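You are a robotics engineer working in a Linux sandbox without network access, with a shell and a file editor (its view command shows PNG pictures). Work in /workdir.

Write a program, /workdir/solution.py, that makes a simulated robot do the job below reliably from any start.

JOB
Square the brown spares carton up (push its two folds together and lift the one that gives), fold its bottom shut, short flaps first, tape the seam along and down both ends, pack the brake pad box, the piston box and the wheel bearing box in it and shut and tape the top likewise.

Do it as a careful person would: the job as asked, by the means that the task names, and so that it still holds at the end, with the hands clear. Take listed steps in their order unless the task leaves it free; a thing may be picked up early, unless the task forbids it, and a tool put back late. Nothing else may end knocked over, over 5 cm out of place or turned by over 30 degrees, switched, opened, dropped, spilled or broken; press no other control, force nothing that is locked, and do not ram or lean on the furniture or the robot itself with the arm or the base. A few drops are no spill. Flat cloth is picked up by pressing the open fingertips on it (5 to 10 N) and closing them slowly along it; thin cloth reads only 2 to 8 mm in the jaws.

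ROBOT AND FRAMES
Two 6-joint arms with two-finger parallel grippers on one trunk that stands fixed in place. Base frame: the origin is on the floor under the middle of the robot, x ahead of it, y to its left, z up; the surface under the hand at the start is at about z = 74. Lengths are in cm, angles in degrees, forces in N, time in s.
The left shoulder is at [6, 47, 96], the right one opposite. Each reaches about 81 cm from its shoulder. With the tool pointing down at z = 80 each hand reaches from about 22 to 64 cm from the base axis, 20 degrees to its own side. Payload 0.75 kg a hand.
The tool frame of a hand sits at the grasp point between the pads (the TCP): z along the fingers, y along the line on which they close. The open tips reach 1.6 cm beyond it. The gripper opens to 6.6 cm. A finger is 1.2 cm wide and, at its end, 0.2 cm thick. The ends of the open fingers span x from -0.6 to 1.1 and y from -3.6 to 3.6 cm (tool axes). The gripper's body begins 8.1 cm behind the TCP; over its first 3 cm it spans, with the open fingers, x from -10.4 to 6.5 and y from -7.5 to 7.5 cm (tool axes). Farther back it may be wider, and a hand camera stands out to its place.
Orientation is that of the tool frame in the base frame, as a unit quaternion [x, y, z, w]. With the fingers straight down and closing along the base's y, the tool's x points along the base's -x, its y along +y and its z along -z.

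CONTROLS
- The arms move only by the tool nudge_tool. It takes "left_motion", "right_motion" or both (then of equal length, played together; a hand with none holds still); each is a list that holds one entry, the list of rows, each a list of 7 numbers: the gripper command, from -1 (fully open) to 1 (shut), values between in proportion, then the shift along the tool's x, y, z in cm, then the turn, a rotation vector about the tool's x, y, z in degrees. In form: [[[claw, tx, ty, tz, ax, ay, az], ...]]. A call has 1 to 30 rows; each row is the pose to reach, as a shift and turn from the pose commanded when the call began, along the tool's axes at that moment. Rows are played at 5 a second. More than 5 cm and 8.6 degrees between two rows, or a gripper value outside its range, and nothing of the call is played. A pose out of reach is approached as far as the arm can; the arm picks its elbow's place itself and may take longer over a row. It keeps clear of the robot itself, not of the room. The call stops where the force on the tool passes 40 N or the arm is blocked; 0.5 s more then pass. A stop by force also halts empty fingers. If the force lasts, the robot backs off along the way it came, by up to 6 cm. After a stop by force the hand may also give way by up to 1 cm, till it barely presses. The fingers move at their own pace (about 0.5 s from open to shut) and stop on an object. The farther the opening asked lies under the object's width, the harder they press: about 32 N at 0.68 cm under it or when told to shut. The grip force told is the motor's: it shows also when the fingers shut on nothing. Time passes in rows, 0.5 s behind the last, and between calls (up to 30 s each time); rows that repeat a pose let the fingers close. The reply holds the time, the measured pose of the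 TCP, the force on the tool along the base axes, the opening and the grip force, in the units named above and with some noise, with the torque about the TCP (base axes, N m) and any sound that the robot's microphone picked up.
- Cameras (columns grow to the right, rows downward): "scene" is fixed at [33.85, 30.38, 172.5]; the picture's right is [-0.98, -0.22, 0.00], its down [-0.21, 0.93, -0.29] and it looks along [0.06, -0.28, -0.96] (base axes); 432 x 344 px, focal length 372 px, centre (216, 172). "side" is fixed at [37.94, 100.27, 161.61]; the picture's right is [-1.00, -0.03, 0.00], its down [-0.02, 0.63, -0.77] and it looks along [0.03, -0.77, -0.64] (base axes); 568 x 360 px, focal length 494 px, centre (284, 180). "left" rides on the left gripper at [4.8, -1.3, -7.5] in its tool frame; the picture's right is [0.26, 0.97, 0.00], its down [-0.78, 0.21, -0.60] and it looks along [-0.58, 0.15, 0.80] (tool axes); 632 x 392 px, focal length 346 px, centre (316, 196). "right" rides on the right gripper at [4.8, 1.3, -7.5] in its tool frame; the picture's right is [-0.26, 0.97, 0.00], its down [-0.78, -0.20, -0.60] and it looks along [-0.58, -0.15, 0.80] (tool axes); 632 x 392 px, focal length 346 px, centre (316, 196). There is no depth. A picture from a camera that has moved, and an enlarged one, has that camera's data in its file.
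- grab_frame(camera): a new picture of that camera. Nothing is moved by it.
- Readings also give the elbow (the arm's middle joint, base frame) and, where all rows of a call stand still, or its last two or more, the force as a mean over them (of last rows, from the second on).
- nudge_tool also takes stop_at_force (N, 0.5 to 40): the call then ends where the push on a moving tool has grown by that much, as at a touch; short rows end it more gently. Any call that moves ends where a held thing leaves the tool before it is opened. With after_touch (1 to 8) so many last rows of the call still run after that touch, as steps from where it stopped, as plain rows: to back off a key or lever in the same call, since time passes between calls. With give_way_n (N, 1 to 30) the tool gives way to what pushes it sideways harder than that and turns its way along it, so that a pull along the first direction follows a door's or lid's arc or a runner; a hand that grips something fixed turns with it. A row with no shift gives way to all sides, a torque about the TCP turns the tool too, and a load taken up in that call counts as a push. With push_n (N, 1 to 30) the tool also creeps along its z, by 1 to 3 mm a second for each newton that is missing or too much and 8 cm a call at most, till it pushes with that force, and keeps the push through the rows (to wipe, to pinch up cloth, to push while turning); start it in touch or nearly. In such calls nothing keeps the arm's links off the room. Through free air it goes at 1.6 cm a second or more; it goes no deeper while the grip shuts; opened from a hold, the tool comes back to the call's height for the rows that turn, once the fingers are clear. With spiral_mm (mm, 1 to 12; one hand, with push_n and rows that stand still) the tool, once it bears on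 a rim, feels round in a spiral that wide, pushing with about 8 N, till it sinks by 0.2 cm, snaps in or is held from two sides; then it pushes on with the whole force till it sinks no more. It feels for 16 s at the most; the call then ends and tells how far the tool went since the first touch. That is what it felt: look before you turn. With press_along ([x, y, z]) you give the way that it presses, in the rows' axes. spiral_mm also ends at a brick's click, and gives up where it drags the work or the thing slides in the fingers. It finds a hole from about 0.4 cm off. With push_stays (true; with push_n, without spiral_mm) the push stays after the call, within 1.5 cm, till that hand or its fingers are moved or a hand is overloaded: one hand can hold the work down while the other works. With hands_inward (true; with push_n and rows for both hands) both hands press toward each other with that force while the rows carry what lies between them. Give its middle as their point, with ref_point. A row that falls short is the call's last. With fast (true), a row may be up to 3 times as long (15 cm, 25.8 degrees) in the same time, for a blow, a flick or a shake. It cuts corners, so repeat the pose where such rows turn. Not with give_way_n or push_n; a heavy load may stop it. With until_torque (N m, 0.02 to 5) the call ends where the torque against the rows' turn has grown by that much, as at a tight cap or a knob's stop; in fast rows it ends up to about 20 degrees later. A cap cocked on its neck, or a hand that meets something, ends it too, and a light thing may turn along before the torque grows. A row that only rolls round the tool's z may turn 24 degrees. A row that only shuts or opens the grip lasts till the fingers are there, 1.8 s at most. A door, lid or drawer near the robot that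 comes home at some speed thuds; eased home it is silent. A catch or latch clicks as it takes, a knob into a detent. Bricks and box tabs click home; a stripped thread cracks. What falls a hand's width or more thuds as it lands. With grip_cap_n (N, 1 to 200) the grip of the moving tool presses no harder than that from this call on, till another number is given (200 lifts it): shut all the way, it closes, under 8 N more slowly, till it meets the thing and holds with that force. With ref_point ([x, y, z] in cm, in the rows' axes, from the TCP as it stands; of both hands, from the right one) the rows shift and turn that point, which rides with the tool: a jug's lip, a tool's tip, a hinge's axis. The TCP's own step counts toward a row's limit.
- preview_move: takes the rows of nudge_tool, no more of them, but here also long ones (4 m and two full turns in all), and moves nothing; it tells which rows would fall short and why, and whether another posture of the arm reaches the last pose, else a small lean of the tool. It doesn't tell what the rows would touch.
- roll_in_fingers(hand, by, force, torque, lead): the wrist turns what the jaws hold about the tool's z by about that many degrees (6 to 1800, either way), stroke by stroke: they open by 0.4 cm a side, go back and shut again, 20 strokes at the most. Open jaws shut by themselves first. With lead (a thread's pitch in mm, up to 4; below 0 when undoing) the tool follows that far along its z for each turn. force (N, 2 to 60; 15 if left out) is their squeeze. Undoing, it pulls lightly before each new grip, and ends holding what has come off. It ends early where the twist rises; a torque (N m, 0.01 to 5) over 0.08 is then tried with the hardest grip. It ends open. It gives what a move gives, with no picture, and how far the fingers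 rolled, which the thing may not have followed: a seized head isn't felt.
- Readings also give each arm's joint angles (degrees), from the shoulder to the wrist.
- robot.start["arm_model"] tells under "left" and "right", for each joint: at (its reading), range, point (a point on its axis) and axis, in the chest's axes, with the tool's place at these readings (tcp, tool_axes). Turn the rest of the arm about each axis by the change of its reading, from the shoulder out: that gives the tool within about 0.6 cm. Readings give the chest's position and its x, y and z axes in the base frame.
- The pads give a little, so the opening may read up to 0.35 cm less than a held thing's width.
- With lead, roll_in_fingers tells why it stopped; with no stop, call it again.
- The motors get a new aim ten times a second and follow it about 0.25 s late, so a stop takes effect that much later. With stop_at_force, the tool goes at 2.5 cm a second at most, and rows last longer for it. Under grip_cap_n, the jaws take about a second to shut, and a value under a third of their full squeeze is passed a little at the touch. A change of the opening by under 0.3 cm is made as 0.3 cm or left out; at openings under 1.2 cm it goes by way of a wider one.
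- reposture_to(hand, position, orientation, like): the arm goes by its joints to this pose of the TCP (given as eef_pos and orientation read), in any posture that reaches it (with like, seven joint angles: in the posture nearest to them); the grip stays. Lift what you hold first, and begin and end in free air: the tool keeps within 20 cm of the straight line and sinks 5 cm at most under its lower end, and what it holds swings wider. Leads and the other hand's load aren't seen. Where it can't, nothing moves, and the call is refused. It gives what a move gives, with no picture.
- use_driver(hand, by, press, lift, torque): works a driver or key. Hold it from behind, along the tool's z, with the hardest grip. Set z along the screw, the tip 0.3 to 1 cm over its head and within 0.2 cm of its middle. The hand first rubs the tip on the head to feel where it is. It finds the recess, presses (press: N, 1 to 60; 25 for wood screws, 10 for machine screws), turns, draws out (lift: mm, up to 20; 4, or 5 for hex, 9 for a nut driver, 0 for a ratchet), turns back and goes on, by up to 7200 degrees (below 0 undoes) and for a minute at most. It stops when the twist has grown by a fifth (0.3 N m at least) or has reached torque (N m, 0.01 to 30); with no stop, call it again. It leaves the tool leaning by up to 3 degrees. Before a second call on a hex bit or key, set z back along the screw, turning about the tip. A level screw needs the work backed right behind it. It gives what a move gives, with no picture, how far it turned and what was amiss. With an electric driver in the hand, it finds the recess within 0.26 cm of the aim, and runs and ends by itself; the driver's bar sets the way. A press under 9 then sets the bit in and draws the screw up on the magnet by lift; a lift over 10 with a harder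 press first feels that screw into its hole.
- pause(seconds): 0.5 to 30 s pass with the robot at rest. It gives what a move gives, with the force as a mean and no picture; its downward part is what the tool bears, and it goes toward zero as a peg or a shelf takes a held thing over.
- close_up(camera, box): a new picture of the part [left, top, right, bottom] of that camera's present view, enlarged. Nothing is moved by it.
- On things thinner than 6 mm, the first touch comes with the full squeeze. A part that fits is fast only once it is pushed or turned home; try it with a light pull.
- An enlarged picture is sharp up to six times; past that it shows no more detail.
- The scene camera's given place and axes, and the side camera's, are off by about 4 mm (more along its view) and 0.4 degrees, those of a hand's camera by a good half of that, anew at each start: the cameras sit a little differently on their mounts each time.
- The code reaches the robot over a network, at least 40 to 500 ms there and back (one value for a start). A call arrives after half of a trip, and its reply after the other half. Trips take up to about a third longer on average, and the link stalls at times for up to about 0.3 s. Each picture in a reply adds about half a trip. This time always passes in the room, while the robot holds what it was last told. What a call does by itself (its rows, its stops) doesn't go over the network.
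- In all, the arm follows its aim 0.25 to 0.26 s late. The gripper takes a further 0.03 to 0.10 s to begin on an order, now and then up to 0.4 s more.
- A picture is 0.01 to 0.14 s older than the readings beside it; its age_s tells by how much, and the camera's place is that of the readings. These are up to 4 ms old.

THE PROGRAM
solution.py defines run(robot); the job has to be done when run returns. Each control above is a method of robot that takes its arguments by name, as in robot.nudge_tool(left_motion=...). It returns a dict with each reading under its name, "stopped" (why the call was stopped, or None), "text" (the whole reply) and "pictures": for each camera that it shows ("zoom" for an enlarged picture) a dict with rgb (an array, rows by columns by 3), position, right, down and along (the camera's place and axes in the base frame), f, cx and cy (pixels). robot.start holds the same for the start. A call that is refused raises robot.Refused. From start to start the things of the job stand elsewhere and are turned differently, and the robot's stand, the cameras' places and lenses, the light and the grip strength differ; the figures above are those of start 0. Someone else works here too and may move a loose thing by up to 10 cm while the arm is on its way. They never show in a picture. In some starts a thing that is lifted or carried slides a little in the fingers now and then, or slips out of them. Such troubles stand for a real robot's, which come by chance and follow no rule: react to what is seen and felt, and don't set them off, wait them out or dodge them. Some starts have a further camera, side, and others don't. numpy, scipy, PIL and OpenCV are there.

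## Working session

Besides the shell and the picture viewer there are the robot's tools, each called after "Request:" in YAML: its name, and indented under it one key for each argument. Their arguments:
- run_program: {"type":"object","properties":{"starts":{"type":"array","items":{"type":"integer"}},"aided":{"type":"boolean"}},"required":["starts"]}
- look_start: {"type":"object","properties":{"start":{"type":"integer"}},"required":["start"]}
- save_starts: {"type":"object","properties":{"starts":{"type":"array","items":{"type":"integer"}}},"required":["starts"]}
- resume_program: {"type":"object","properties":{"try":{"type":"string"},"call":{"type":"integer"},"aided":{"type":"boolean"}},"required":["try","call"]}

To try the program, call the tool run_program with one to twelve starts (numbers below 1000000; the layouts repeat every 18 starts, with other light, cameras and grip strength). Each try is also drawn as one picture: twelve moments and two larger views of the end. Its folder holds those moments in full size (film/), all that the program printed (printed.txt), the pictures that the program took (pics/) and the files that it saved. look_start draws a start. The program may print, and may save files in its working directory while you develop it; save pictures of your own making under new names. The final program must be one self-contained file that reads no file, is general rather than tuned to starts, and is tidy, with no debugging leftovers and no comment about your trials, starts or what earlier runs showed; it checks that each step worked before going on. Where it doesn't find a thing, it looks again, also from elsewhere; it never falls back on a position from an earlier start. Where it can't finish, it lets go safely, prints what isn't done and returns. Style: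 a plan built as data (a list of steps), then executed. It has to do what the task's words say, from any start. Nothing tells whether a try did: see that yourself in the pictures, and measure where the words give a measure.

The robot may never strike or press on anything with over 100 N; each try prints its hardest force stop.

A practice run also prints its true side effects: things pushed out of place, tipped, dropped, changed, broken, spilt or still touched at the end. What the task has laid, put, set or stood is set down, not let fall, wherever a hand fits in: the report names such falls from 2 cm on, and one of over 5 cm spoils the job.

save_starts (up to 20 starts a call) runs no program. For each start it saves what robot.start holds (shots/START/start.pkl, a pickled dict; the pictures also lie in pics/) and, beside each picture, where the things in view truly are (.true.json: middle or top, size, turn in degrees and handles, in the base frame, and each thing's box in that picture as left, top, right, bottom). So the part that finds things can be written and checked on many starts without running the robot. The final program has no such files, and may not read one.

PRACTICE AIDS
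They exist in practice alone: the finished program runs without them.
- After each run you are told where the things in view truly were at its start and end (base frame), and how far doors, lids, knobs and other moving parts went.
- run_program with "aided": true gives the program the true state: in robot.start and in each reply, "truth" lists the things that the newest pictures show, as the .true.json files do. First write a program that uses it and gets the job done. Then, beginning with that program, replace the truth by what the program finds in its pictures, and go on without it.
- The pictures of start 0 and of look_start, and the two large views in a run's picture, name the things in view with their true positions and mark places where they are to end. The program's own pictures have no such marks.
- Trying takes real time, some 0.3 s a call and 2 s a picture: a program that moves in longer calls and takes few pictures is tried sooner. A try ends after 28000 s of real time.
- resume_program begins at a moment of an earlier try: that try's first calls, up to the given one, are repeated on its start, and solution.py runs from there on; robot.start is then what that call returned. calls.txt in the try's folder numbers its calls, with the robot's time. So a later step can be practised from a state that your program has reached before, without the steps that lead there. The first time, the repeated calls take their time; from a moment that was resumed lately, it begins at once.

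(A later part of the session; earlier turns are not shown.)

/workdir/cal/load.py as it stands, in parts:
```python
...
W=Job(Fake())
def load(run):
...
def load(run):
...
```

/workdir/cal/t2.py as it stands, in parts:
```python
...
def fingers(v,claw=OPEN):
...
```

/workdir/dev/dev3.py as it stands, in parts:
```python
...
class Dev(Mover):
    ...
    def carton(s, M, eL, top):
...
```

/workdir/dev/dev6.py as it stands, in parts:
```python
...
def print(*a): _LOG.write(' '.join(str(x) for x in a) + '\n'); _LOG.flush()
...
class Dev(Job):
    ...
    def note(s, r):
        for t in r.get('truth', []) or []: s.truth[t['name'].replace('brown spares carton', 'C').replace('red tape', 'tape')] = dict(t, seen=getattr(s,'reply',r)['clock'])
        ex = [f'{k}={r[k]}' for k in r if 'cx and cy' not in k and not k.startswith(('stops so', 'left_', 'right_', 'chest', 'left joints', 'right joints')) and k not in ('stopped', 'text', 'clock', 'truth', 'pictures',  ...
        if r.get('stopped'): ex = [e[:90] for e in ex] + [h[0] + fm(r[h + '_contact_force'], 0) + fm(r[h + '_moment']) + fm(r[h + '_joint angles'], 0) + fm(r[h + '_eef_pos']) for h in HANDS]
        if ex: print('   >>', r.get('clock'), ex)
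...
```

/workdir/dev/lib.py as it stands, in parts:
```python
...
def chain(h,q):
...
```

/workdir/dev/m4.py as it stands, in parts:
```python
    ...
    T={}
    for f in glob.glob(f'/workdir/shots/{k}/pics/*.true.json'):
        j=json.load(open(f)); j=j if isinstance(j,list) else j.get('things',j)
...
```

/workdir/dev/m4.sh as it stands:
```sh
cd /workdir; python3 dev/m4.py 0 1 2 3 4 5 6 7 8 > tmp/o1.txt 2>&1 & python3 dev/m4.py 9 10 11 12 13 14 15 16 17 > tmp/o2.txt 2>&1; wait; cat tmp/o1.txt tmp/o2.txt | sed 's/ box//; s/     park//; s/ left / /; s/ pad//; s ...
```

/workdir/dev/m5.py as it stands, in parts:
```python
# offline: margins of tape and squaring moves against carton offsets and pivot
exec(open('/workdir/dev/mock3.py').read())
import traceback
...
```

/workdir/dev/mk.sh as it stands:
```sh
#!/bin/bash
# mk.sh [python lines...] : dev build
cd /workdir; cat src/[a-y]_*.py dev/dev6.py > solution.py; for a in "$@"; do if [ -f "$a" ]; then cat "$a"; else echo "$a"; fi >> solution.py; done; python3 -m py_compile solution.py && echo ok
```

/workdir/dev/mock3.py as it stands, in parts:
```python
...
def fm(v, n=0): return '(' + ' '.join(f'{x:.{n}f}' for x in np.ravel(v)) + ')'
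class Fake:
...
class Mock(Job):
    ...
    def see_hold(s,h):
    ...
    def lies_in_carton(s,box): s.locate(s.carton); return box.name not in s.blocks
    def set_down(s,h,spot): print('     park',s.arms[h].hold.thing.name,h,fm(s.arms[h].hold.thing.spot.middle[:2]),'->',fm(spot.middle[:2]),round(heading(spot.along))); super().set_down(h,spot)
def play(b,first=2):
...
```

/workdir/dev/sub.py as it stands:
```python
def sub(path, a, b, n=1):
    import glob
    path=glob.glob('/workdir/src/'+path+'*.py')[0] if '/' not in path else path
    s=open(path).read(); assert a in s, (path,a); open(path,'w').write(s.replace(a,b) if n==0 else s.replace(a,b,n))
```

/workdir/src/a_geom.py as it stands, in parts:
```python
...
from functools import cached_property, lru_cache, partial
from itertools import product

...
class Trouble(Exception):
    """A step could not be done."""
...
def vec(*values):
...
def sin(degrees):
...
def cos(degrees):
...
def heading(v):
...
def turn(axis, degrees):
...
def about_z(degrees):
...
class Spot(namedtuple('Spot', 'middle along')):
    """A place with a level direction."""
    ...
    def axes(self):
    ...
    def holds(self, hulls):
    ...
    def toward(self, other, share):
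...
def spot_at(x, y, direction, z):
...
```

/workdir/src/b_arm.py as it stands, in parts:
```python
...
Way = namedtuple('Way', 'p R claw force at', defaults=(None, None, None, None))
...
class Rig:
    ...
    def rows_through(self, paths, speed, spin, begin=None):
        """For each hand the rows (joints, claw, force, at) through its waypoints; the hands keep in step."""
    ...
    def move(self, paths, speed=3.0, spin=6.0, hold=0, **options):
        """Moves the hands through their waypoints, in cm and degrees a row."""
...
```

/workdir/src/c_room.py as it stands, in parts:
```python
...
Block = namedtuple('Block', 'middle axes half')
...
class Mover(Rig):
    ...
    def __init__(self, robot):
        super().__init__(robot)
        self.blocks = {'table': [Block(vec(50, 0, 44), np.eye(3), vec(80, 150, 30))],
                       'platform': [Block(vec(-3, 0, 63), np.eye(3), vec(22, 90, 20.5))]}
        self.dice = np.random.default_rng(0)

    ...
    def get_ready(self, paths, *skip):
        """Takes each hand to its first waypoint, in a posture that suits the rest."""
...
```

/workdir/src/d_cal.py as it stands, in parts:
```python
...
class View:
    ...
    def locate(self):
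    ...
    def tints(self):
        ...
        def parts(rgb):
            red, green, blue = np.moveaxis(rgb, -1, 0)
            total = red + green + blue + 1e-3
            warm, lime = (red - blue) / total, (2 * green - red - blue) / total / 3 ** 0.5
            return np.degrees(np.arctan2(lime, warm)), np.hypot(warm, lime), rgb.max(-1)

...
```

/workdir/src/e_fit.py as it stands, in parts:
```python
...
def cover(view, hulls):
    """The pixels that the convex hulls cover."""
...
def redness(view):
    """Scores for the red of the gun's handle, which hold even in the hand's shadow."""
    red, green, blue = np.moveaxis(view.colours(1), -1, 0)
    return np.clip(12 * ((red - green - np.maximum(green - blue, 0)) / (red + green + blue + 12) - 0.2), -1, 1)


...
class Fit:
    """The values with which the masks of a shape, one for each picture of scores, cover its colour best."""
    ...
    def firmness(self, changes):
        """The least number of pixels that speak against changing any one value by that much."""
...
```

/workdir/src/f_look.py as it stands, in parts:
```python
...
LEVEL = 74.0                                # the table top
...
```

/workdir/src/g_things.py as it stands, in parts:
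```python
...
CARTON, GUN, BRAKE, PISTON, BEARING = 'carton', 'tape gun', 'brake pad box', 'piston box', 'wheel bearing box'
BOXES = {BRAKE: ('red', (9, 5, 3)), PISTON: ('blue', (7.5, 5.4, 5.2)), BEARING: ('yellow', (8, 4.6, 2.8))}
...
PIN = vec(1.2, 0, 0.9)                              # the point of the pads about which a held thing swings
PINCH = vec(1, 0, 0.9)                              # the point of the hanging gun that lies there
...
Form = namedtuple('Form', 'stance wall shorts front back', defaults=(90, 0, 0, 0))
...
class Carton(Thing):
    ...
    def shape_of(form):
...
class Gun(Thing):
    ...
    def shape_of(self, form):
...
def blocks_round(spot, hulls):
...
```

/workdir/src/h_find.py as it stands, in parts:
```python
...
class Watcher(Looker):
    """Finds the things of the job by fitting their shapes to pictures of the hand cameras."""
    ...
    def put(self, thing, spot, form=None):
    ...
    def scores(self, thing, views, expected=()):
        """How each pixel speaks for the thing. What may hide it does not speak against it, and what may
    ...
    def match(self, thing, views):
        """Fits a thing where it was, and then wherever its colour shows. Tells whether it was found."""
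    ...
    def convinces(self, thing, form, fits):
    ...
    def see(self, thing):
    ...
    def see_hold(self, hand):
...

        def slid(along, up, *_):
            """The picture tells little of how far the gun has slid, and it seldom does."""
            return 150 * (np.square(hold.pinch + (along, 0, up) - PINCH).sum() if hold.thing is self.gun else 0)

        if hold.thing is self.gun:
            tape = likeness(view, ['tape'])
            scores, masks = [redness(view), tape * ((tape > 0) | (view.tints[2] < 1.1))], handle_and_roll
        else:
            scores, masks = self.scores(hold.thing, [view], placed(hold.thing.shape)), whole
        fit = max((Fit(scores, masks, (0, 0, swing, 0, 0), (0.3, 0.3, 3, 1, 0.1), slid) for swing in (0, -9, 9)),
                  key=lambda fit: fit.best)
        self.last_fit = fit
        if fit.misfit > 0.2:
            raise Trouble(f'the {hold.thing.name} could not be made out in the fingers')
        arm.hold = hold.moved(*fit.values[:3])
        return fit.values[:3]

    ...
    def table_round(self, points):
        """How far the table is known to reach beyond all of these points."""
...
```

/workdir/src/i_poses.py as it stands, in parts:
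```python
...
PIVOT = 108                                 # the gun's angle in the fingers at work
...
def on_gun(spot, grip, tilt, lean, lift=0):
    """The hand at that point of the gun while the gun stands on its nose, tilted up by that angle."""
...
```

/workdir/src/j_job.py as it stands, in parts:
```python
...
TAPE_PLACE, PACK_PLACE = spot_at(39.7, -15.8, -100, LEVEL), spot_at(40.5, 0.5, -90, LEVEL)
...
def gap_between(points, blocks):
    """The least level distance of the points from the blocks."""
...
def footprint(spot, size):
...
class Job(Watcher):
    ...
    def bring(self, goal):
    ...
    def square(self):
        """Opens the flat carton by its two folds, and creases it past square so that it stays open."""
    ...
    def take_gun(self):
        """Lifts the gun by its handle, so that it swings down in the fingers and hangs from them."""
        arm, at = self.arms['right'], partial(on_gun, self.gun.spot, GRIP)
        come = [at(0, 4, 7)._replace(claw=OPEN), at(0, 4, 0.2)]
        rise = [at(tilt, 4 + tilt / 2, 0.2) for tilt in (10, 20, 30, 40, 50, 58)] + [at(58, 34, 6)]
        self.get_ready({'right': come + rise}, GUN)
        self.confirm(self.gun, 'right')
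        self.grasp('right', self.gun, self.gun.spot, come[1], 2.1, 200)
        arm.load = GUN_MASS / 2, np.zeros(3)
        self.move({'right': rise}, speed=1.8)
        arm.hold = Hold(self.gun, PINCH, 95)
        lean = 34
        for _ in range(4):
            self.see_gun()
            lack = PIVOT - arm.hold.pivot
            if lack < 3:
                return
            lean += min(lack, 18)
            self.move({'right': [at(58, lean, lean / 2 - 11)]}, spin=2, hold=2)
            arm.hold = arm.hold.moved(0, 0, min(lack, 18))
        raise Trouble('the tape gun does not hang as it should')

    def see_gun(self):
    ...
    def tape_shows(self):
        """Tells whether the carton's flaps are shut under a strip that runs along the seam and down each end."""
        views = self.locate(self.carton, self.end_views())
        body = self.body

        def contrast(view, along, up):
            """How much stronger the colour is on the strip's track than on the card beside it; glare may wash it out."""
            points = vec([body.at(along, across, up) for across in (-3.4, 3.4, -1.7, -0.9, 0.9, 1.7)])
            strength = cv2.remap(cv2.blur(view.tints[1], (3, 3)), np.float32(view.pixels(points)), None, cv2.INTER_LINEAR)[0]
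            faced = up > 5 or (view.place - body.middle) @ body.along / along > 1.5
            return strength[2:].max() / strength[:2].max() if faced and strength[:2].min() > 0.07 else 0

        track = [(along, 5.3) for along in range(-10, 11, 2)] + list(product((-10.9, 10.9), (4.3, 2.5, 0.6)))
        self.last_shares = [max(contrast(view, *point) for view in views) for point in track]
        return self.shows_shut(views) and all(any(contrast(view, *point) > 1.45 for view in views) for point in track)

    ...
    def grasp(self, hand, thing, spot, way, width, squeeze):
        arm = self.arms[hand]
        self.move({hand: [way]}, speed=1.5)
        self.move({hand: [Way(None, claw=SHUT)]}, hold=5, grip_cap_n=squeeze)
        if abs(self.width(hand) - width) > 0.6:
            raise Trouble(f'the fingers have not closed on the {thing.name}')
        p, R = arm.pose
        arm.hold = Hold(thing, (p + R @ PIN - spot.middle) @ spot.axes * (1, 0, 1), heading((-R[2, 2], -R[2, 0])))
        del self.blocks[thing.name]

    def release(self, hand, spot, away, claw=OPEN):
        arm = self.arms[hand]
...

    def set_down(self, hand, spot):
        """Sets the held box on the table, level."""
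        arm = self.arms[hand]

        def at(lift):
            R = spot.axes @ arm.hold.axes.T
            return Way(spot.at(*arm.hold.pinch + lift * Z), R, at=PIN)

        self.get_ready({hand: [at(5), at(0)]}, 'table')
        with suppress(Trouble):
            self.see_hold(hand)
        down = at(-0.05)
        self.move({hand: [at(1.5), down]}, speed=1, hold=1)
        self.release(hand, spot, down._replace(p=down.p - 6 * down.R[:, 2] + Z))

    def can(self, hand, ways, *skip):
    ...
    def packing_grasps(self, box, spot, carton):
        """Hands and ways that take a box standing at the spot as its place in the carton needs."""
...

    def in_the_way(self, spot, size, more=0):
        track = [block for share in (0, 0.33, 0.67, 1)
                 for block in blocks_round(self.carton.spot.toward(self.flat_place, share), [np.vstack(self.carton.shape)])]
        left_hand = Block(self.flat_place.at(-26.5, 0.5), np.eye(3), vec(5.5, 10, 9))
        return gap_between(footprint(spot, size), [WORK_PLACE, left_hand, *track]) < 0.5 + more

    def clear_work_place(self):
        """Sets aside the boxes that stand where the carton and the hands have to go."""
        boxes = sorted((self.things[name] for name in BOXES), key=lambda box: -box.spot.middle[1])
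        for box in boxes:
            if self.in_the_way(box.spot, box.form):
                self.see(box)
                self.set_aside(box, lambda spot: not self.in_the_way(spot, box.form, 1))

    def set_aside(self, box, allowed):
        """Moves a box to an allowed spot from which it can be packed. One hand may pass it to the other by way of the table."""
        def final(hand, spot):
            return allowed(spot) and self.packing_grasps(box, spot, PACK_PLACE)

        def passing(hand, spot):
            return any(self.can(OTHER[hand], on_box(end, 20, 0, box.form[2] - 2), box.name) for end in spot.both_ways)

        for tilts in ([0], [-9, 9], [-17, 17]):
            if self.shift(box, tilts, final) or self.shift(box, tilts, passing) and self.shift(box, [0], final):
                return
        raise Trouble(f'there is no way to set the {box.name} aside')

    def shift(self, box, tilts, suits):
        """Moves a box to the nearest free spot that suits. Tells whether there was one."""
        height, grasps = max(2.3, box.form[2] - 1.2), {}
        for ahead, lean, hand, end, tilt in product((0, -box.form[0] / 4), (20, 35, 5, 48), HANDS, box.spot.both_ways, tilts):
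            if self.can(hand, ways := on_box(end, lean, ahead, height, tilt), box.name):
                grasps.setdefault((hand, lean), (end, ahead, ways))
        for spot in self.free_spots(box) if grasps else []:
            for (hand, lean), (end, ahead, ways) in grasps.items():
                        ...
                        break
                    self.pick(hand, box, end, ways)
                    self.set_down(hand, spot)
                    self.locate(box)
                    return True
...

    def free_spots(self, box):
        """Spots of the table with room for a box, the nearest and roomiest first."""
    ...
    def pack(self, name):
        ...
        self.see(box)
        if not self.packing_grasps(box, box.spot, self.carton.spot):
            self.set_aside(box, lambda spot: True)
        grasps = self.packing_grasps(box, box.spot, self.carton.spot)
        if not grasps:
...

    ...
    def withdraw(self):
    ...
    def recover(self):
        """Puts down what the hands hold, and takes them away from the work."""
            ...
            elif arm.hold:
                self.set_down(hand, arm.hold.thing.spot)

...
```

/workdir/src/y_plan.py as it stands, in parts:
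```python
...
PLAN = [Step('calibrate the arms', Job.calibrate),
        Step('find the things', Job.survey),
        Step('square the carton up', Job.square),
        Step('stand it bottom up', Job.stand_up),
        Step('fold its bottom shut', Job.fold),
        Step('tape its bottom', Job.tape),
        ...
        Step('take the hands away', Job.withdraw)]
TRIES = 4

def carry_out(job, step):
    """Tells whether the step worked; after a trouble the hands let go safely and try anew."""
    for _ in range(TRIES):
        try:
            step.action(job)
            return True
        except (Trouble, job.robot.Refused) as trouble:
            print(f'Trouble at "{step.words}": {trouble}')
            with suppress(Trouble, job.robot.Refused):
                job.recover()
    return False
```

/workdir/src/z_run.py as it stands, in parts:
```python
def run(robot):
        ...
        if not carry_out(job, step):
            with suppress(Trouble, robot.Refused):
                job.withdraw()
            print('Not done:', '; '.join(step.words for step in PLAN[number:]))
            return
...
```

```bash
cd /workdir && cat > tmp/e.py <<'E'
import sys; sys.path.insert(0,'dev')
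from sub import sub
sub('a_',"from itertools import product","from itertools import chain, product")
sub('e_','''    """Scores for the red of the gun's handle, which hold even in the hand's shadow."""''','''    """Scores for the red of the gun's handle in the hand's shadow. The darkest pixels tell nothing."""''')
sub('e_',"""    return np.clip(12 * ((red - green - np.maximum(green - blue, 0)) / (red + green + blue + 12) - 0.2), -1, 1)""",
"""    total = red + green + blue
    score = np.clip(12 * ((red - green - np.maximum(green - blue, 0)) / (total + 45) - 0.2), -1, 1)
    return np.where(score > 0, score, score * np.clip(total / 50 - 0.5, 0, 1))""")
sub('h_','''        def slid(along, up, *_):
            """The picture tells little of how far the gun has slid, and it seldom does."""
            return 150 * (np.square(hold.pinch + (along, 0, up) - PINCH).sum() if hold.thing is self.gun else 0)
''','''        def doubt(along, up, swing, give, aside):
            """The picture tells little of a slide along the line of sight, and things seldom slide."""
            if hold.thing is self.gun:
                return 250 * np.square(hold.pinch + (along, 0, up) - PINCH).sum()
            return np.square([along, up, give, aside]) @ (400, 400, 10, 3000)
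''')
sub('h_',"(0.3, 0.3, 3, 1, 0.1), slid)","(0.3, 0.3, 3, 1, 0.1), doubt)")
sub('j_',"""        for _ in range(4):
            self.see_gun()
            lack = PIVOT - arm.hold.pivot
            if lack < 3:""","""        for play in (3, 3, 4, 8):
            self.see_gun()
            lack = PIVOT - arm.hold.pivot
            if lack < play:""")
sub('j_',"> 1.45 for view","> 1.33 for view")
sub('j_',"""        del self.blocks[thing.name]

    def release""","""        thing.spot = spot
        del self.blocks[thing.name]

    def release""")
sub('j_','''    def set_down(self, hand, spot):
        """Sets the held box on the table, level."""
        arm = self.arms[hand]

        def at(lift):
            R = spot.axes @ arm.hold.axes.T
            return Way(spot.at(*arm.hold.pinch + lift * Z), R, at=PIN)

        self.get_ready({hand: [at(5), at(0)]}, 'table')
        with suppress(Trouble):
            self.see_hold(hand)
        down = at(-0.05)
        self.move({hand: [at(1.5), down]}, speed=1, hold=1)
        self.release(hand, spot, down._replace(p=down.p - 6 * down.R[:, 2] + Z))
''','''    def set_down(self, hand, spots):
        """Sets the held box level on the table, at the first of the spots that the hand can get to."""
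        arm = self.arms[hand]
        for spot in spots:
            with suppress(NoRoom):
                self.get_ready({hand: with_box(arm.hold, spot)}, 'table')
                with suppress(Trouble):
                    self.see_hold(hand)
                ways = with_box(arm.hold, spot)
                self.rows_through({hand: ways}, 1, 6)
                self.move({hand: ways[1:3]}, speed=1, hold=1)
                return self.release(hand, spot, ways[3])
        raise Trouble(f'there is no place to set the {arm.hold.thing.name} down')
''')
open('src/i_poses.py','a').write('''

def with_box(hold, spot):
    """Ways down to the spot with a held box, and away from it along the fingers."""
    R = spot.axes @ hold.axes.T
    return [Way(spot.at(*hold.pinch) + shift, R, at=PIN) for shift in (5 * Z, 1.5 * Z, -0.05 * Z, Z - 6 * R[:, 2])]
''')
sub('j_','''    def in_the_way(self, spot, size, more=0):
        track = [block for share in (0, 0.33, 0.67, 1)
                 for block in blocks_round(self.carton.spot.toward(self.flat_place, share), [np.vstack(self.carton.shape)])]
''','''    def in_the_way(self, spot, size, more=0):
        track = [block for share in (0, 0.33, 0.67, 1)
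                 for block in blocks_round(self.carton.spot.toward(self.flat_place, share), [np.vstack(self.carton.shape)])]
''')
sub('j_','''        """Sets aside the boxes that stand where the carton and the hands have to go."""
        boxes = sorted((self.things[name] for name in BOXES), key=lambda box: -box.spot.middle[1])
        for box in boxes:
            if self.in_the_way(box.spot, box.form):
                self.see(box)
                self.set_aside(box, lambda spot: not self.in_the_way(spot, box.form, 1))

    def set_aside(self, box, allowed):
        """Moves a box to an allowed spot from which it can be packed. One hand may pass it to the other by way of the table."""
        def final(hand, spot):
            return allowed(spot) and self.packing_grasps(box, spot, PACK_PLACE)
''','''        """Sets aside the boxes that stand where the carton and the hands have to go, or where the carton will bar the way to them."""
        boxes = sorted((self.things[name] for name in BOXES), key=lambda box: -box.spot.middle[1])
        for box in boxes:
            if self.in_the_way(box.spot, box.form) or not self.packing_grasps(box, box.spot, PACK_PLACE):
                self.see(box)
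                if not self.set_aside(box) and self.in_the_way(box.spot, box.form):
                    raise Trouble(f'there is no way to set the {box.name} aside')

    def set_aside(self, box):
        """Moves a box out of the way, to where it can be packed from; one hand may pass it to the other by way of
        the table. Tells whether there was a way."""
        def final(hand, spot):
            return not self.in_the_way(spot, box.form, 1) and self.packing_grasps(box, spot, PACK_PLACE)
''')
sub('j_','''        for tilts in ([0], [-9, 9], [-17, 17]):
            if self.shift(box, tilts, final) or self.shift(box, tilts, passing) and self.shift(box, [0], final):
                return
        raise Trouble(f'there is no way to set the {box.name} aside')
''','''        return any(self.shift(box, tilts, final) or self.shift(box, tilts, passing) and self.shift(box, [0], final)
                   for tilts in ([0], [-9, 9], [-17, 17]))
''')
sub('j_',"self.set_down(hand, spot)\n","self.set_down(hand, [spot])\n")
sub('j_','''        if not self.packing_grasps(box, box.spot, self.carton.spot):
            self.set_aside(box, lambda spot: True)
''','''        if not self.packing_grasps(box, box.spot, self.carton.spot) and not self.set_aside(box):
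            self.bring(TAPE_PLACE)
            self.set_aside(box)
            self.bring(PACK_PLACE)
''')
sub('j_',"self.set_down(hand, arm.hold.thing.spot)","self.set_down(hand, chain([arm.hold.thing.spot], self.free_spots(arm.hold.thing)))")
sub('y_','''    for _ in range(TRIES):
        try:
            step.action(job)
            return True
        except (Trouble, job.robot.Refused) as trouble:
            print(f'Trouble at "{step.words}": {trouble}')
            with suppress(Trouble, job.robot.Refused):
                job.recover()
    return False
''','''    for attempt in range(TRIES):
        try:
            if attempt:
                job.recover()
            step.action(job)
            return True
        except (Trouble, job.robot.Refused) as trouble:
            print(f'Trouble at "{step.words}": {trouble}')
    return False
''')
sub('y_',"TRIES = 4","TRIES = 8")
sub('z_','''            with suppress(Trouble, robot.Refused):
                job.withdraw()
''','''            for action in (job.recover, job.withdraw):
                with suppress(Trouble, robot.Refused):
                    action()
''')
E
python3 tmp/e.py && python3 - <<'E'
import re
s=open('/workdir/dev/mock3.py').read()
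s=s.replace("""    def set_down(s,h,spot): print('     park',s.arms[h].hold.thing.name,h,fm(s.arms[h].hold.thing.spot.middle[:2]),'->',fm(spot.middle[:2]),round(heading(spot.along))); super().set_down(h,spot)""",
"""    def set_down(s,h,spots):
        t=s.arms[h].hold.thing; a=t.spot; super().set_down(h,spots); s.parks=getattr(s,'parks',0)+1
        if s.quiet<2: print('     park',t.name,h,fm(a.middle[:2]),'->',fm(t.spot.middle[:2]),round(heading(t.spot.along)))""")
open('/workdir/dev/mock3.py','w').write(s)
E
time bash dev/m4.sh
```

```text
0  brake (36 31) -> (60 30) -90  bearing (50 30) -> (52 30) -90    True 6
 1  brake (34 24) -> (52 26) -90  piston (46 15) -> (62 28) 0    True 7
 2  piston (36 22) -> (62 16) -60  brake (52 9) -> (64 34) 0    True 9
 3  piston (52 17) -> (52 18) -90  brake (31 6) -> (54 28) 0  bearing (52 5) -> (62 16) 0    True 7
 4  piston (51 13) -> (52 18) -90  brake (35 12) -> (52 30) -60  bearing (62 8) -> (62 16) -60    True 6
 5  piston (42 27) -> (52 28) 0  bearing (55 10) -> (58 14) -30  brake (32 8) -> (62 24) -90    True 8
 6  brake (33 3) -> (52 18) -90  piston (45 1) -> (62 16) 0  bearing (55 -2) -> (60 26) -30    True 12
 7  piston (56 10) -> (54 30) 30  brake (38 9) -> (38 36) 0    True 12
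 8  piston (35 24) -> (36 32) 0  bearing (37 10) -> (52 18) -60  brake (58 7) -> (62 18) -60    True 6
 9  bearing (44 7) -> (52 18) -90  brake (30 6) -> (60 18) -90  piston right (57 -0) -> (44 8) 30  piston (44 8) -> (52 28) 0    True 16
 10  brake (47 5) -> (56 16) -30  piston (34 -2) -> (52 28) 0  bearing right (60 -8) -> (60 -16) 90    True 12
 11  bearing (42 27) -> (52 28) 0  piston (50 12) -> (52 18) -90  brake (33 8) -> (62 20) -60    True 9
 12  piston (37 26) -> (52 26) 0  brake (41 14) -> (60 16) 0    True 6
 13  piston (40 18) -> (52 18) -90  brake (38 1) -> (62 20) -60  bearing (50 1) -> (52 28) 0    True 11
 14  brake (54 16) -> (54 18) -30  piston (35 5) -> (36 32) 0  bearing (52 4) -> (64 20) -60    True 8
 15  piston (32 16) -> (52 24) 0  bearing (55 14) -> (58 14) -30  brake (42 6) -> (64 20) -30    True 9
 16  piston (51 29) -> (52 28) 0  bearing (32 26) -> (54 18) -30  brake (48 10) -> (64 20) -60    True 7
 17  piston (33 24) -> (52 24) 0  bearing (46 8) -> (58 14) -30  brake (30 4) -> (64 20) -30    True 10
 
real	1m28.751s
user	2m41.396s
sys	0m0.663s
```

```bash
cd /workdir && cat > tmp/e.py <<'E'
import sys; sys.path.insert(0,'dev')
from sub import sub
sub('j_','''            with suppress(NoRoom):
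                self.get_ready({hand: with_box(arm.hold, spot)}, 'table')
                with suppress(Trouble):
                    self.see_hold(hand)
                ways = with_box(arm.hold, spot)
                self.rows_through({hand: ways}, 1, 6)
                self.move({hand: ways[1:3]}, speed=1, hold=1)
                return self.release(hand, spot, ways[3])
''','''            if self.can(hand, ways := with_box(arm.hold, spot)[:3], 'table'):
                self.get_ready({hand: ways}, 'table')
                with suppress(Trouble):
                    self.see_hold(hand)
                _, low, down, away = with_box(arm.hold, spot)
                self.move({hand: [low, down]}, speed=1, hold=1)
                return self.release(hand, spot, away)
''')
E
python3 tmp/e.py; cat > dev/m6.py <<'E'
# offline: boxes moved by someone / slipping, Monte Carlo
exec(open('/workdir/dev/mock3.py').read())
import builtins
class M(Mock):
    def confirm(s,thing,*h):
        super().confirm(thing,*h)
        if thing.name in BOXES:
            s.count+=1
            if s.count==s.when:
                others=[b for n,bl in s.blocks.items() if n not in ('table','platform',thing.name) for b in bl]
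                for _ in range(100):
                    a=s.rng.uniform(0,360); sp=Spot(thing.spot.middle+s.rng.uniform(5,10)*vec(cos(a),sin(a),0),about_z(s.rng.uniform(-5,5))@thing.spot.along); pts=footprint(sp,thing.form)
                    if gap_between(pts,others)>1 and s.table_round(pts)>1 and sp.middle[0]<67: break
                s.note=f'{thing.name[:5]} {fm(thing.spot.middle[:2])}->{fm(sp.middle[:2])} {heading(sp.along):.0f}'; s.put(thing,sp); raise Trouble('moved')
    def lies_in_carton(s,box): s.locate(s.carton); return box.name not in s.blocks
for seed in range(int(sys.argv[1]),int(sys.argv[2])):
    k=seed%18; T={}
    for f in glob.glob(f'/workdir/shots/{k}/pics/*.true.json'):
        j=json.load(open(f)); j=j if isinstance(j,list) else j.get('things',j)
        for t in j: T[t['name']]=t
    b=M(Fake(k)); b.quiet=2; b.rng=np.random.default_rng(seed); b.count=0; b.when=b.rng.integers(1,7); b.note=''; b.w=5
    del b.blocks['unknown']; b.blocks['leaflet']=[Block(vec(72,-11.6,87.3),turn(Y,28),vec(0.4,21,15))]
    c=T.get('brown spares carton'); sp=spot_at(*c['centre'][:2],c['yaw'],74) if c else spot_at(36,-10,-90,74)
    b.put(b.carton,Spot(sp.at(7.5),sp.along)); b.put(b.gun,spot_at(*{6:(35,-65.2),8:(30,-55.2),14:(30,-55.2)}.get(k,(35,-45.2)),0,74))
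    for n in BOXES: b.put(b.things[n],spot_at(*T[n]['centre'][:2],T[n]['yaw'],74))
    for t in b.things.values(): t.fresh=True
    b.bare[18:,:110]=True; t=time.time(); log=[]; print=lambda x: log.append(x.split('"')[1][:10]+x.split('":')[1]); TRIES=3
    ok=all(carry_out(b,s) for s in PLAN[2:11]); print=builtins.print
    if not ok or len(log)>1 or time.time()-t>40: print(seed,k,ok,b.when,b.note,round(time.time()-t),'parks',getattr(b,'parks',0),log[1:3],flush=True)
print('done')
E
(timeout 560 python3 dev/m6.py 0 45 > tmp/o1.txt 2>&1 & timeout 560 python3 dev/m6.py 45 90 > tmp/o2.txt 2>&1; wait); cat tmp/o1.txt tmp/o2.txt
```

```text
done
done
```

```bash
cd /workdir && sed 's/s.count+=1/s.count+=s.carton.form.stance==UPRIGHT/; s/integers(1,7)/integers(1,4)/' dev/m6.py > dev/m7.py && (timeout 570 python3 dev/m7.py 100 160 > tmp/o1.txt 2>&1 &) ; cat > cal/reg.py <<'E'
# regression of fits on logged views: old misfit (log) against new
exec(open('/workdir/cal/load.py').read())
import os,re
for run in sys.argv[1:]:
    L=load(run); log=open(f'/workdir/runs/{run}/log.txt').read(); out=[]
    names={n[:6]:n for n in W.things}; last=0
    for m in re.finditer(r'v(\d+) (ok |NO |confirm )(.{6}) (.*)',log):
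        n=int(m[1]); d=L[n]; name=names[m[3]]; t=W.things[name]
        if m[2]=='confirm ':
            at(d); vs=[L[k]['view'] for k in (n-1,n) if k in L and L[k]['tag']=='confirm' and abs(L[k]['t']-d['t'])<3]; r=[]
            W.snap=lambda h: vs[h]; W.judge=lambda th,w,s: r.append((w,s)); W.confirm(t,*range(len(vs))); a,b=map(int,m[4].split()[0].split('/'))
            out.append(('conf',name,a/(0.08*b+100),r[0][0]/(0.08*r[0][1]+100),n)); continue
        vs=[]; k=n
        while k in L and L[k]['tag'] in ('locate','survey','end_views') and (k==n or L[k+1]['t']-L[k]['t']<9) and len(vs)<(5 if d['tag']=='survey' else 4 if L[k]['tag']=='end_views' else 2 if name==CARTON else 1): vs.append(L[k]['view']); k-=1
        at(d); nums=re.findall(r'\(([^)]*)\)',m[4].split('err')[0].split('mis')[0]); pose=[float(x) for x in nums[-1].split()]
        form=t.form._replace(**dict(zip(Form._fields[1:],map(int,nums[0].split())))) if name==CARTON else t.form
        f=Fit(W.scores(t,vs),lambda x,y,a:[cover(v,spot_at(x,y,a,LEVEL).holds(t.shape_of(form))) for v in vs],pose,(.3,.3,1))
        out.append(('fit',name,float(re.search(r'mis (\S+)',m[4])[1]),f.misfit,n,np.abs(f.values-pose)@(1,1,.2)))
    for kind in ('conf','fit'):
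        o=[x for x in out if x[0]==kind and (kind=='fit' or x[2]<1)]
        if o: a=np.array([x[2:4] for x in o]); w=max(o,key=lambda x:x[3]); print(run,kind,len(o),'mean old/new',a.mean(0).round(3),'max',a.max(0).round(3),w[1][:6],w[4],*(['moved',round(max(x[5] for x in o),2)] if kind=='fit' else []),flush=True)
E
time python3 cal/reg.py 119_start38 119_start30 119_start24 119_start33 119_start36 119_start29
```

```text
119_start38 fit 57 mean old/new [0.28 0.15] max [1. 1.] carton 29 moved 60.01
119_start30 conf 21 mean old/new [0.05 0.06] max [0.56 0.56] piston 20
119_start30 fit 27 mean old/new [0.01 0.01] max [0.06 0.06] carton 37 moved 0.52
119_start24 conf 30 mean old/new [0.05 0.05] max [0.17 0.2 ] carton 122
119_start24 fit 49 mean old/new [0.01 0.01] max [0.06 0.06] carton 47 moved 1.59
119_start33 conf 22 mean old/new [0.06 0.06] max [0.28 0.27] carton 105
119_start33 fit 35 mean old/new [0.02 0.04] max [0.15 1.  ] tape g 19 moved 1.43
119_start36 conf 21 mean old/new [0.05 0.05] max [0.26 0.26] carton 55
119_start36 fit 28 mean old/new [0.01 0.01] max [0.04 0.05] tape g 19 moved 1.14
119_start29 conf 22 mean old/new [0.05 0.05] max [0.26 0.26] tape g 115
119_start29 fit 35 mean old/new [0.04 0.04] max [1. 1.] piston 26 moved 3.46
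real	0m55.734s
user	0m54.025s
sys	0m0.872s
```

```bash
cd /workdir && cat > tmp/s.py <<'E'
exec(open('/workdir/cal/load.py').read())
for run in ('119_start38','119_start33','119_start29','119_start30'):
    L=load(run); ks=sorted(L)[:5]; at(L[ks[-1]]); vs=[L[k]['view'] for k in ks]
    for t in W.things.values(): t.spot=None
    def conv(thing,form,fits): f=fits[form]; print('   ',thing.name[:6],fm(f.values),round(f.misfit,3),round(f.firmness((.6,.6,4)))); return Watcher.convinces(W,thing,form,fits)
    W.convinces=conv; print(run,[W.match(t,vs) for t in W.things.values()])
E
python3 tmp/s.py; grep "v19 " runs/119_start33/log.txt | cut -c1-110; sleep 240; cat tmp/o1.txt
```

```text
    carton (34.3 -13.8 -84.8) 0.002 2059
    tape g (36.0 -49.9 -0.4) 0.015 683
    brake  (52.5 9.6 40.9) 0.003 169
    piston (36.7 22.3 88.4) 0.002 251
    wheel  (57.9 26.9 -11.0) 0.003 162
119_start38 [True, True, True, True, True]
    carton (32.3 -21.3 -92.7) 0.003 1459
    tape g (35.8 -54.9 0.4) 0.037 492
    brake  (41.5 6.4 36.1) 0.029 198
    piston (31.2 16.1 107.1) 0.0 236
    wheel  (55.1 14.5 -10.1) 0.006 155
119_start33 [True, True, True, True, True]
    carton (46.8 -23.4 -73.9) 0.003 3024
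    tape g (34.6 -55.2 -0.3) 0.042 487
    brake  (32.2 8.4 33.7) 0.001 287
    piston (49.6 12.2 103.0) 0.001 300
    wheel  (41.7 27.1 42.2) 0.004 173
119_start29 [True, True, True, True, True]
    carton (50.5 -9.7 -89.6) 0.008 1832
    tape g (45.7 -44.8 0.5) 0.042 844
    brake  (41.3 14.2 28.8) 0.002 350
    piston (36.7 26.3 98.1) 0.001 232
    wheel  (64.4 28.7 22.6) 0.0 65
119_start30 [True, True, True, True, True]
  [126] v19 ok carton (2 0 0 0) (32.3 -21.3 -92.7) err(0.25 0.25 1.27) mis 0.003 firm 1459 next (7 0 0 0) -475
  [126] v19 ok tape g  (35.8 -54.9 0.3) err(0.79 0.33 0.30) mis 0.037 firm 482
  [126] v19 ok brake   (41.5 6.4 36.1) err(-0.22 0.54 0.07) mis 0.029 firm 198
  [126] v19 ok piston  (31.2 16.1 107.1) err(-0.34 0.47 0.11) mis 0.000 firm 237
  [126] v19 ok wheel   (55.1 14.5 -10.1) err(-0.23 0.59 0.95) mis 0.006 firm 156
```

```bash
cd /workdir && for r in 24 19 31 35; do echo $r $(grep "ok tape g" runs/119_start$r/log.txt | sed 's/.*ok tape g *//; s/ err.*//' | tr '\n' ' '); done; sleep 200; cat tmp/o1.txt
```

```text
24 (39.6 -65.2 -0.2) (39.6 -65.0 -0.6) (40.8 -64.5 -0.8) (41.9 -64.3 -1.0) (41.7 -64.9 -0.6)
19 (40.5 -44.9 0.0) (41.3 -44.9 -0.1) (42.4 -47.2 0.1)
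31 (44.5 -60.4 -1.0) (44.4 -60.5 -0.8) (45.6 -60.1 -0.8)
35 (35.2 -54.8 -0.2) (35.2 -54.8 -0.2) (36.5 -54.8 -0.4)
done
```

```bash
cd /workdir && cat > tmp/e.py <<'E'
import sys; sys.path.insert(0,'dev')
from sub import sub
sub('j_',"on_gun(spot._replace(middle=spot.at(1.5)), grip","on_gun(spot, grip")
sub('j_','"""Stands the gun on its nose and lays it down; it creeps back as it sinks, to where it lay."""','"""Stands the gun on its nose and lays it down where it lay."""')
E
python3 tmp/e.py; bash dev/m4.sh | grep -c True; bash dev/mk.sh "TRIES=5"
```

```text
18
ok
```

Request:
run_program:
  starts: [38,37,39,40,41,42,43,44,45,46,47,48]
  aided: true

```text
start 38: the program ran to its end; ended at 1436 s after 593 calls; force stops 0; side effects: none; picture: runs/120_start38/film.png
truly, at the start (base frame, cm): brake pad box middle [51.9, 9.3, 75.5], turned -140.0 degrees; brown spares carton inside top [28.6, -6.9, 81.8], turned -85.0 degrees; piston box middle [36.2, 22.0, 76.6], turned -92.0 degrees; wheel bearing box middle [57.3, 26.5, 75.4], turned -11.0 degrees; brown spares carton left bottom flap middle [24.4, -4.3, 74.8], turned to 0.0 degrees (shut 90.0, open 0.0); brown spares carton front bottom flap middle [24.2, -7.3, 74.2], turned to 0.0 degrees (shut 90.0, open 0.0); brown spares carton left wall middle [32.8, -3.6, 74.8], turned to 2.0 degrees (shut 90.0, open 0.0); brown spares carton back bottom flap middle [25.6, -22.3, 75.1], turned to 0.0 degrees (shut 90.0, open 0.0); brown spares carton left top flap middle [41.3, -2.8, 74.8], turned to 0.0 degrees (shut 90.0, open 0.0); brown spares carton back wall middle [34.4, -21.5, 75.1], turned to 178.0 degrees (shut 90.0, open 0.0); brown spares carton right bottom flap middle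 [26.2, -25.2, 74.4], turned to -0.0 degrees (shut 90.0, open 0.0); brown spares carton front top flap middle [41.9, -5.8, 74.2], turned to 0.0 degrees (shut 90.0, open 0.0); brown spares carton right wall middle [34.7, -24.5, 74.4], turned to 2.0 degrees (shut 90.0, open 0.0); brown spares carton back top flap middle [43.3, -20.7, 75.1], turned to 0.0 degrees (shut 90.0, open 0.0); brown spares carton right top flap middle [43.1, -23.7, 74.4], turned to -0.0 degrees (shut 90.0, open 0.0)
truly, at the end (base frame, cm): brown spares carton middle [46.5, -17.3, 79.2], turned -100.0 degrees; brake pad box middle [40.6, -12.7, 76.2], turned -153.0 degrees; brown spares carton inside top [38.9, -15.9, 74.8], turned -100.0 degrees; piston box middle [39.8, -21.3, 77.3], turned 127.0 degrees; wheel bearing box middle [41.0, -12.3, 79.1], turned 25.0 degrees; brown spares carton right top flap middle [37.6, -22.7, 83.9], turned to 90.0 degrees (shut 90.0, open 0.0); brown spares carton back top flap middle [35.1, -15.3, 84.3], turned to 89.9 degrees (shut 90.0, open 0.0); brown spares carton right wall middle [37.0, -26.5, 79.2], turned to 89.7 degrees (shut 90.0, open 0.0); brown spares carton front top flap middle [42.7, -16.6, 84.3], turned to 90.3 degrees (shut 90.0, open 0.0); brown spares carton back wall middle [31.3, -14.6, 79.2], turned to 90.3 degrees (shut 90.0, open 0.0); brown spares carton left top flap middle [40.1, -9.2, 83.9], turned to 90.0 degrees (shut 90.0, open 0.0); brown spares carton right bottom flap middle [37.6, -22.7, 74.5], turned to 89.7 degrees (shut 90.0, open 0.0); brown spares carton back bottom flap middle [35.1, -15.3, 74.2], turned to 90.0 degrees (shut 90.0, open 0.0); brown spares carton front bottom flap middle [42.7, -16.6, 74.2], turned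 to 90.0 degrees (shut 90.0, open 0.0); red tape gun middle [43.5, -48.7, 76.9], turned -1.0 degrees; brown spares carton left wall middle [40.8, -5.5, 79.2], turned to 89.7 degrees (shut 90.0, open 0.0)
truly, parts that move: brown spares carton left bottom flap turns from 90 (shut) to 0 (open) degrees: 0 at the start, 0 to 113.4 on the way, 89.7 at the end; brown spares carton front bottom flap turns from 90 (shut) to 0 (open) degrees: 0 at the start, 0 to 90.3 on the way, 90 at the end; brown spares carton left wall turns from 90 (shut) to 0 (open) degrees: 2 at the start, 2 to 134.6 on the way, 89.7 at the end; brown spares carton back bottom flap turns from 90 (shut) to 0 (open) degrees: 0 at the start, 0 to 90.4 on the way, 90 at the end; brown spares carton left top flap turns from 90 (shut) to 0 (open) degrees: 0 at the start, 0 to 110.6 on the way, 90 at the end; brown spares carton back wall turns from 90 (shut) to 0 (open) degrees: 178 at the start, 45.4 to 178 on the way, 90.3 at the end; brown spares carton right bottom flap turns from 90 (shut) to 0 (open) degrees: -0 at the start, -0 to 114.6 on the way, 89.7 at the end; brown spares carton front top flap turns from 90 (shut) to 0 (open) degrees: 0 at the start, -1.1 to 90.4 on the way, 90.3 at the end
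reached step 13 of 13

start 37: the program ran to its end; ended at 1441 s after 640 calls; force stops 0; side effects: none; picture: runs/120_start37/film.png
truly, at the start (base frame, cm): brown spares carton middle [44.7, -5.0, 74.2], turned -83.0 degrees; brake pad box middle [33.9, 24.3, 75.5], turned 130.0 degrees; brown spares carton inside top [40.3, -5.5, 81.8], turned -83.0 degrees; piston box middle [46.4, 15.0, 76.6], turned -125.0 degrees; wheel bearing box middle [60.1, 16.8, 75.4], turned -154.0 degrees; brown spares carton left bottom flap middle [35.9, -3.0, 74.8], turned to 0.0 degrees (shut 90.0, open 0.0); brown spares carton front bottom flap middle [35.9, -6.1, 74.2], turned to 0.0 degrees (shut 90.0, open 0.0); brown spares carton back bottom flap middle [37.8, -20.9, 75.1], turned to 0.0 degrees (shut 90.0, open 0.0); brown spares carton left wall middle [44.3, -2.0, 74.8], turned to 2.0 degrees (shut 90.0, open 0.0); brown spares carton right bottom flap middle [38.5, -23.9, 74.4], turned to -0.0 degrees (shut 90.0, open 0.0); brown spares carton back wall middle [46.6, -19.8, 75.1], turned to 178.0 degrees (shut 90.0, open 0.0); brown spares carton right wall middle [47.0, -22.8, 74.4], turned to 2.0 degrees (shut 90.0, open 0.0); brown spares carton left top flap middle [52.8, -0.9, 74.8], turned to 0.0 degrees (shut 90.0, open 0.0); brown spares carton front top flap middle [53.5, -3.8, 74.2], turned to 0.0 degrees (shut 90.0, open 0.0); brown spares carton back top flap middle [55.4, -18.7, 75.1], turned to 0.0 degrees (shut 90.0, open 0.0)
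truly, at the end (base frame, cm): brown spares carton middle [46.9, -17.4, 79.2], turned -101.0 degrees; brake pad box middle [41.4, -12.5, 76.2], turned 25.0 degrees; brown spares carton inside top [39.4, -15.9, 74.8], turned -101.0 degrees; piston box middle [40.8, -20.8, 77.3], turned 126.0 degrees; wheel bearing box middle [41.4, -12.2, 79.1], turned -156.0 degrees; brown spares carton right top flap middle [38.1, -22.7, 83.9], turned to 90.0 degrees (shut 90.0, open 0.0); brown spares carton back top flap middle [35.6, -15.2, 84.3], turned to 90.2 degrees (shut 90.0, open 0.0); brown spares carton right wall middle [37.3, -26.4, 79.2], turned to 89.9 degrees (shut 90.0, open 0.0); brown spares carton front top flap middle [43.2, -16.6, 84.3], turned to 90.3 degrees (shut 90.0, open 0.0); brown spares carton back wall middle [31.8, -14.5, 79.2], turned to 90.1 degrees (shut 90.0, open 0.0); brown spares carton left top flap middle [40.7, -9.2, 83.9], turned to 90.0 degrees (shut 90.0, open 0.0); brown spares carton right bottom flap middle [38.1, -22.7, 74.5], turned to 89.7 degrees (shut 90.0, open 0.0); brown spares carton back bottom flap middle [35.6, -15.2, 74.2], turned to 90.0 degrees (shut 90.0, open 0.0); brown spares carton front bottom flap middle [43.2, -16.6, 74.2], turned to 90.0 degrees (shut 90.0, open 0.0); red tape gun middle [48.5, -43.7, 76.9], turned -1.0 degrees; brown spares carton left wall middle [41.4, -5.4, 79.2], turned to 89.9 degrees (shut 90.0, open 0.0)
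truly, parts that move: brown spares carton left bottom flap turns from 90 (shut) to 0 (open) degrees: 0 at the start, 0 to 114.8 on the way, 89.7 at the end; brown spares carton front bottom flap turns from 90 (shut) to 0 (open) degrees: 0 at the start, 0 to 90.3 on the way, 90 at the end; brown spares carton back bottom flap turns from 90 (shut) to 0 (open) degrees: 0 at the start, 0 to 90.4 on the way, 90 at the end; brown spares carton left wall turns from 90 (shut) to 0 (open) degrees: 2 at the start, 2 to 133.7 on the way, 89.9 at the end; brown spares carton right bottom flap turns from 90 (shut) to 0 (open) degrees: -0 at the start, -0 to 114.7 on the way, 89.7 at the end; brown spares carton back wall turns from 90 (shut) to 0 (open) degrees: 178 at the start, 46.3 to 178 on the way, 90.1 at the end; brown spares carton right wall turns from 90 (shut) to 0 (open) degrees: 2 at the start, 2 to 133.7 on the way, 89.9 at the end; brown spares carton left top flap turns from 90 (shut) to 0 (open) degrees: 0 at the start, 0 to 114.2 on the way, 90 at the end
reached step 13 of 13

start 39: the program ran to its end; ended at 318 s after 196 calls; force stops 0; side effects: spare bearings is still touched; picture: runs/120_start39/film.png
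truly, at the start (base frame, cm): brown spares carton middle [39.0, -11.1, 74.2], turned -85.0 degrees; brake pad box middle [31.1, 6.3, 75.5], turned -100.0 degrees; brown spares carton inside top [34.6, -11.5, 81.8], turned -85.0 degrees; piston box middle [51.5, 17.2, 76.6], turned 5.0 degrees; wheel bearing box middle [51.8, 4.7, 75.4], turned -7.0 degrees; brown spares carton back wall middle [40.4, -26.0, 75.1], turned to 178.0 degrees (shut 90.0, open 0.0); brown spares carton back bottom flap middle [31.5, -26.8, 75.1], turned to 0.0 degrees (shut 90.0, open 0.0); brown spares carton right wall middle [40.7, -29.0, 74.4], turned to 2.0 degrees (shut 90.0, open 0.0); brown spares carton right bottom flap middle [32.2, -29.8, 74.4], turned to -0.0 degrees (shut 90.0, open 0.0); brown spares carton front bottom flap middle [30.2, -11.9, 74.2], turned to 0.0 degrees (shut 90.0, open 0.0); brown spares carton left wall middle [38.8, -8.1, 74.8], turned to 2.0 degrees (shut 90.0, open 0.0); brown spares carton left bottom flap middle [30.3, -8.8, 74.8], turned to 0.0 degrees (shut 90.0, open 0.0); brown spares carton back top flap middle [49.2, -25.2, 75.1], turned to 0.0 degrees (shut 90.0, open 0.0); brown spares carton right top flap middle [49.1, -28.2, 74.4], turned to -0.0 degrees (shut 90.0, open 0.0); brown spares carton front top flap middle [47.9, -10.3, 74.2], turned to 0.0 degrees (shut 90.0, open 0.0); brown spares carton left top flap middle [47.2, -7.3, 74.8], turned to 0.0 degrees (shut 90.0, open 0.0)
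truly, at the end (base frame, cm): brake pad box middle [33.2, 31.7, 75.5], turned -120.0 degrees; brown spares carton inside top [34.6, -11.5, 81.8], turned -85.0 degrees; piston box middle [51.3, 18.2, 76.6], turned -90.0 degrees; wheel bearing box middle [52.5, 4.2, 81.1], turned -8.0 degrees; brown spares carton left top flap middle [47.2, -7.3, 74.8], turned to 0.0 degrees (shut 90.0, open 0.0); brown spares carton front top flap middle [47.9, -10.3, 74.2], turned to 0.0 degrees (shut 90.0, open 0.0); brown spares carton left wall middle [38.8, -8.1, 74.8], turned to 2.0 degrees (shut 90.0, open 0.0); brown spares carton left bottom flap middle [30.3, -8.8, 74.8], turned to 0.0 degrees (shut 90.0, open 0.0); brown spares carton front bottom flap middle [30.2, -11.9, 74.2], turned to 0.0 degrees (shut 90.0, open 0.0); brown spares carton back top flap middle [49.2, -25.2, 75.1], turned to 0.0 degrees (shut 90.0, open 0.0); leaflet middle [78.1, -15.9, 87.3], turned -77.0 degrees; brown spares carton back bottom flap middle [31.5, -26.8, 75.1], turned to 0.0 degrees (shut 90.0, open 0.0); brown spares carton back wall middle [40.4, -26.0, 75.1], turned to 178.0 degrees (shut 90.0, open 0.0); brown spares carton right bottom flap middle [32.2, -29.8, 74.4], turned to -0.0 degrees (shut 90.0, open 0.0); brown spares carton right wall middle [40.7, -29.0, 74.4], turned to 2.0 degrees (shut 90.0, open 0.0); brown spares carton right top flap middle [49.1, -28.2, 74.4], turned to -0.0 degrees (shut 90.0, open 0.0)
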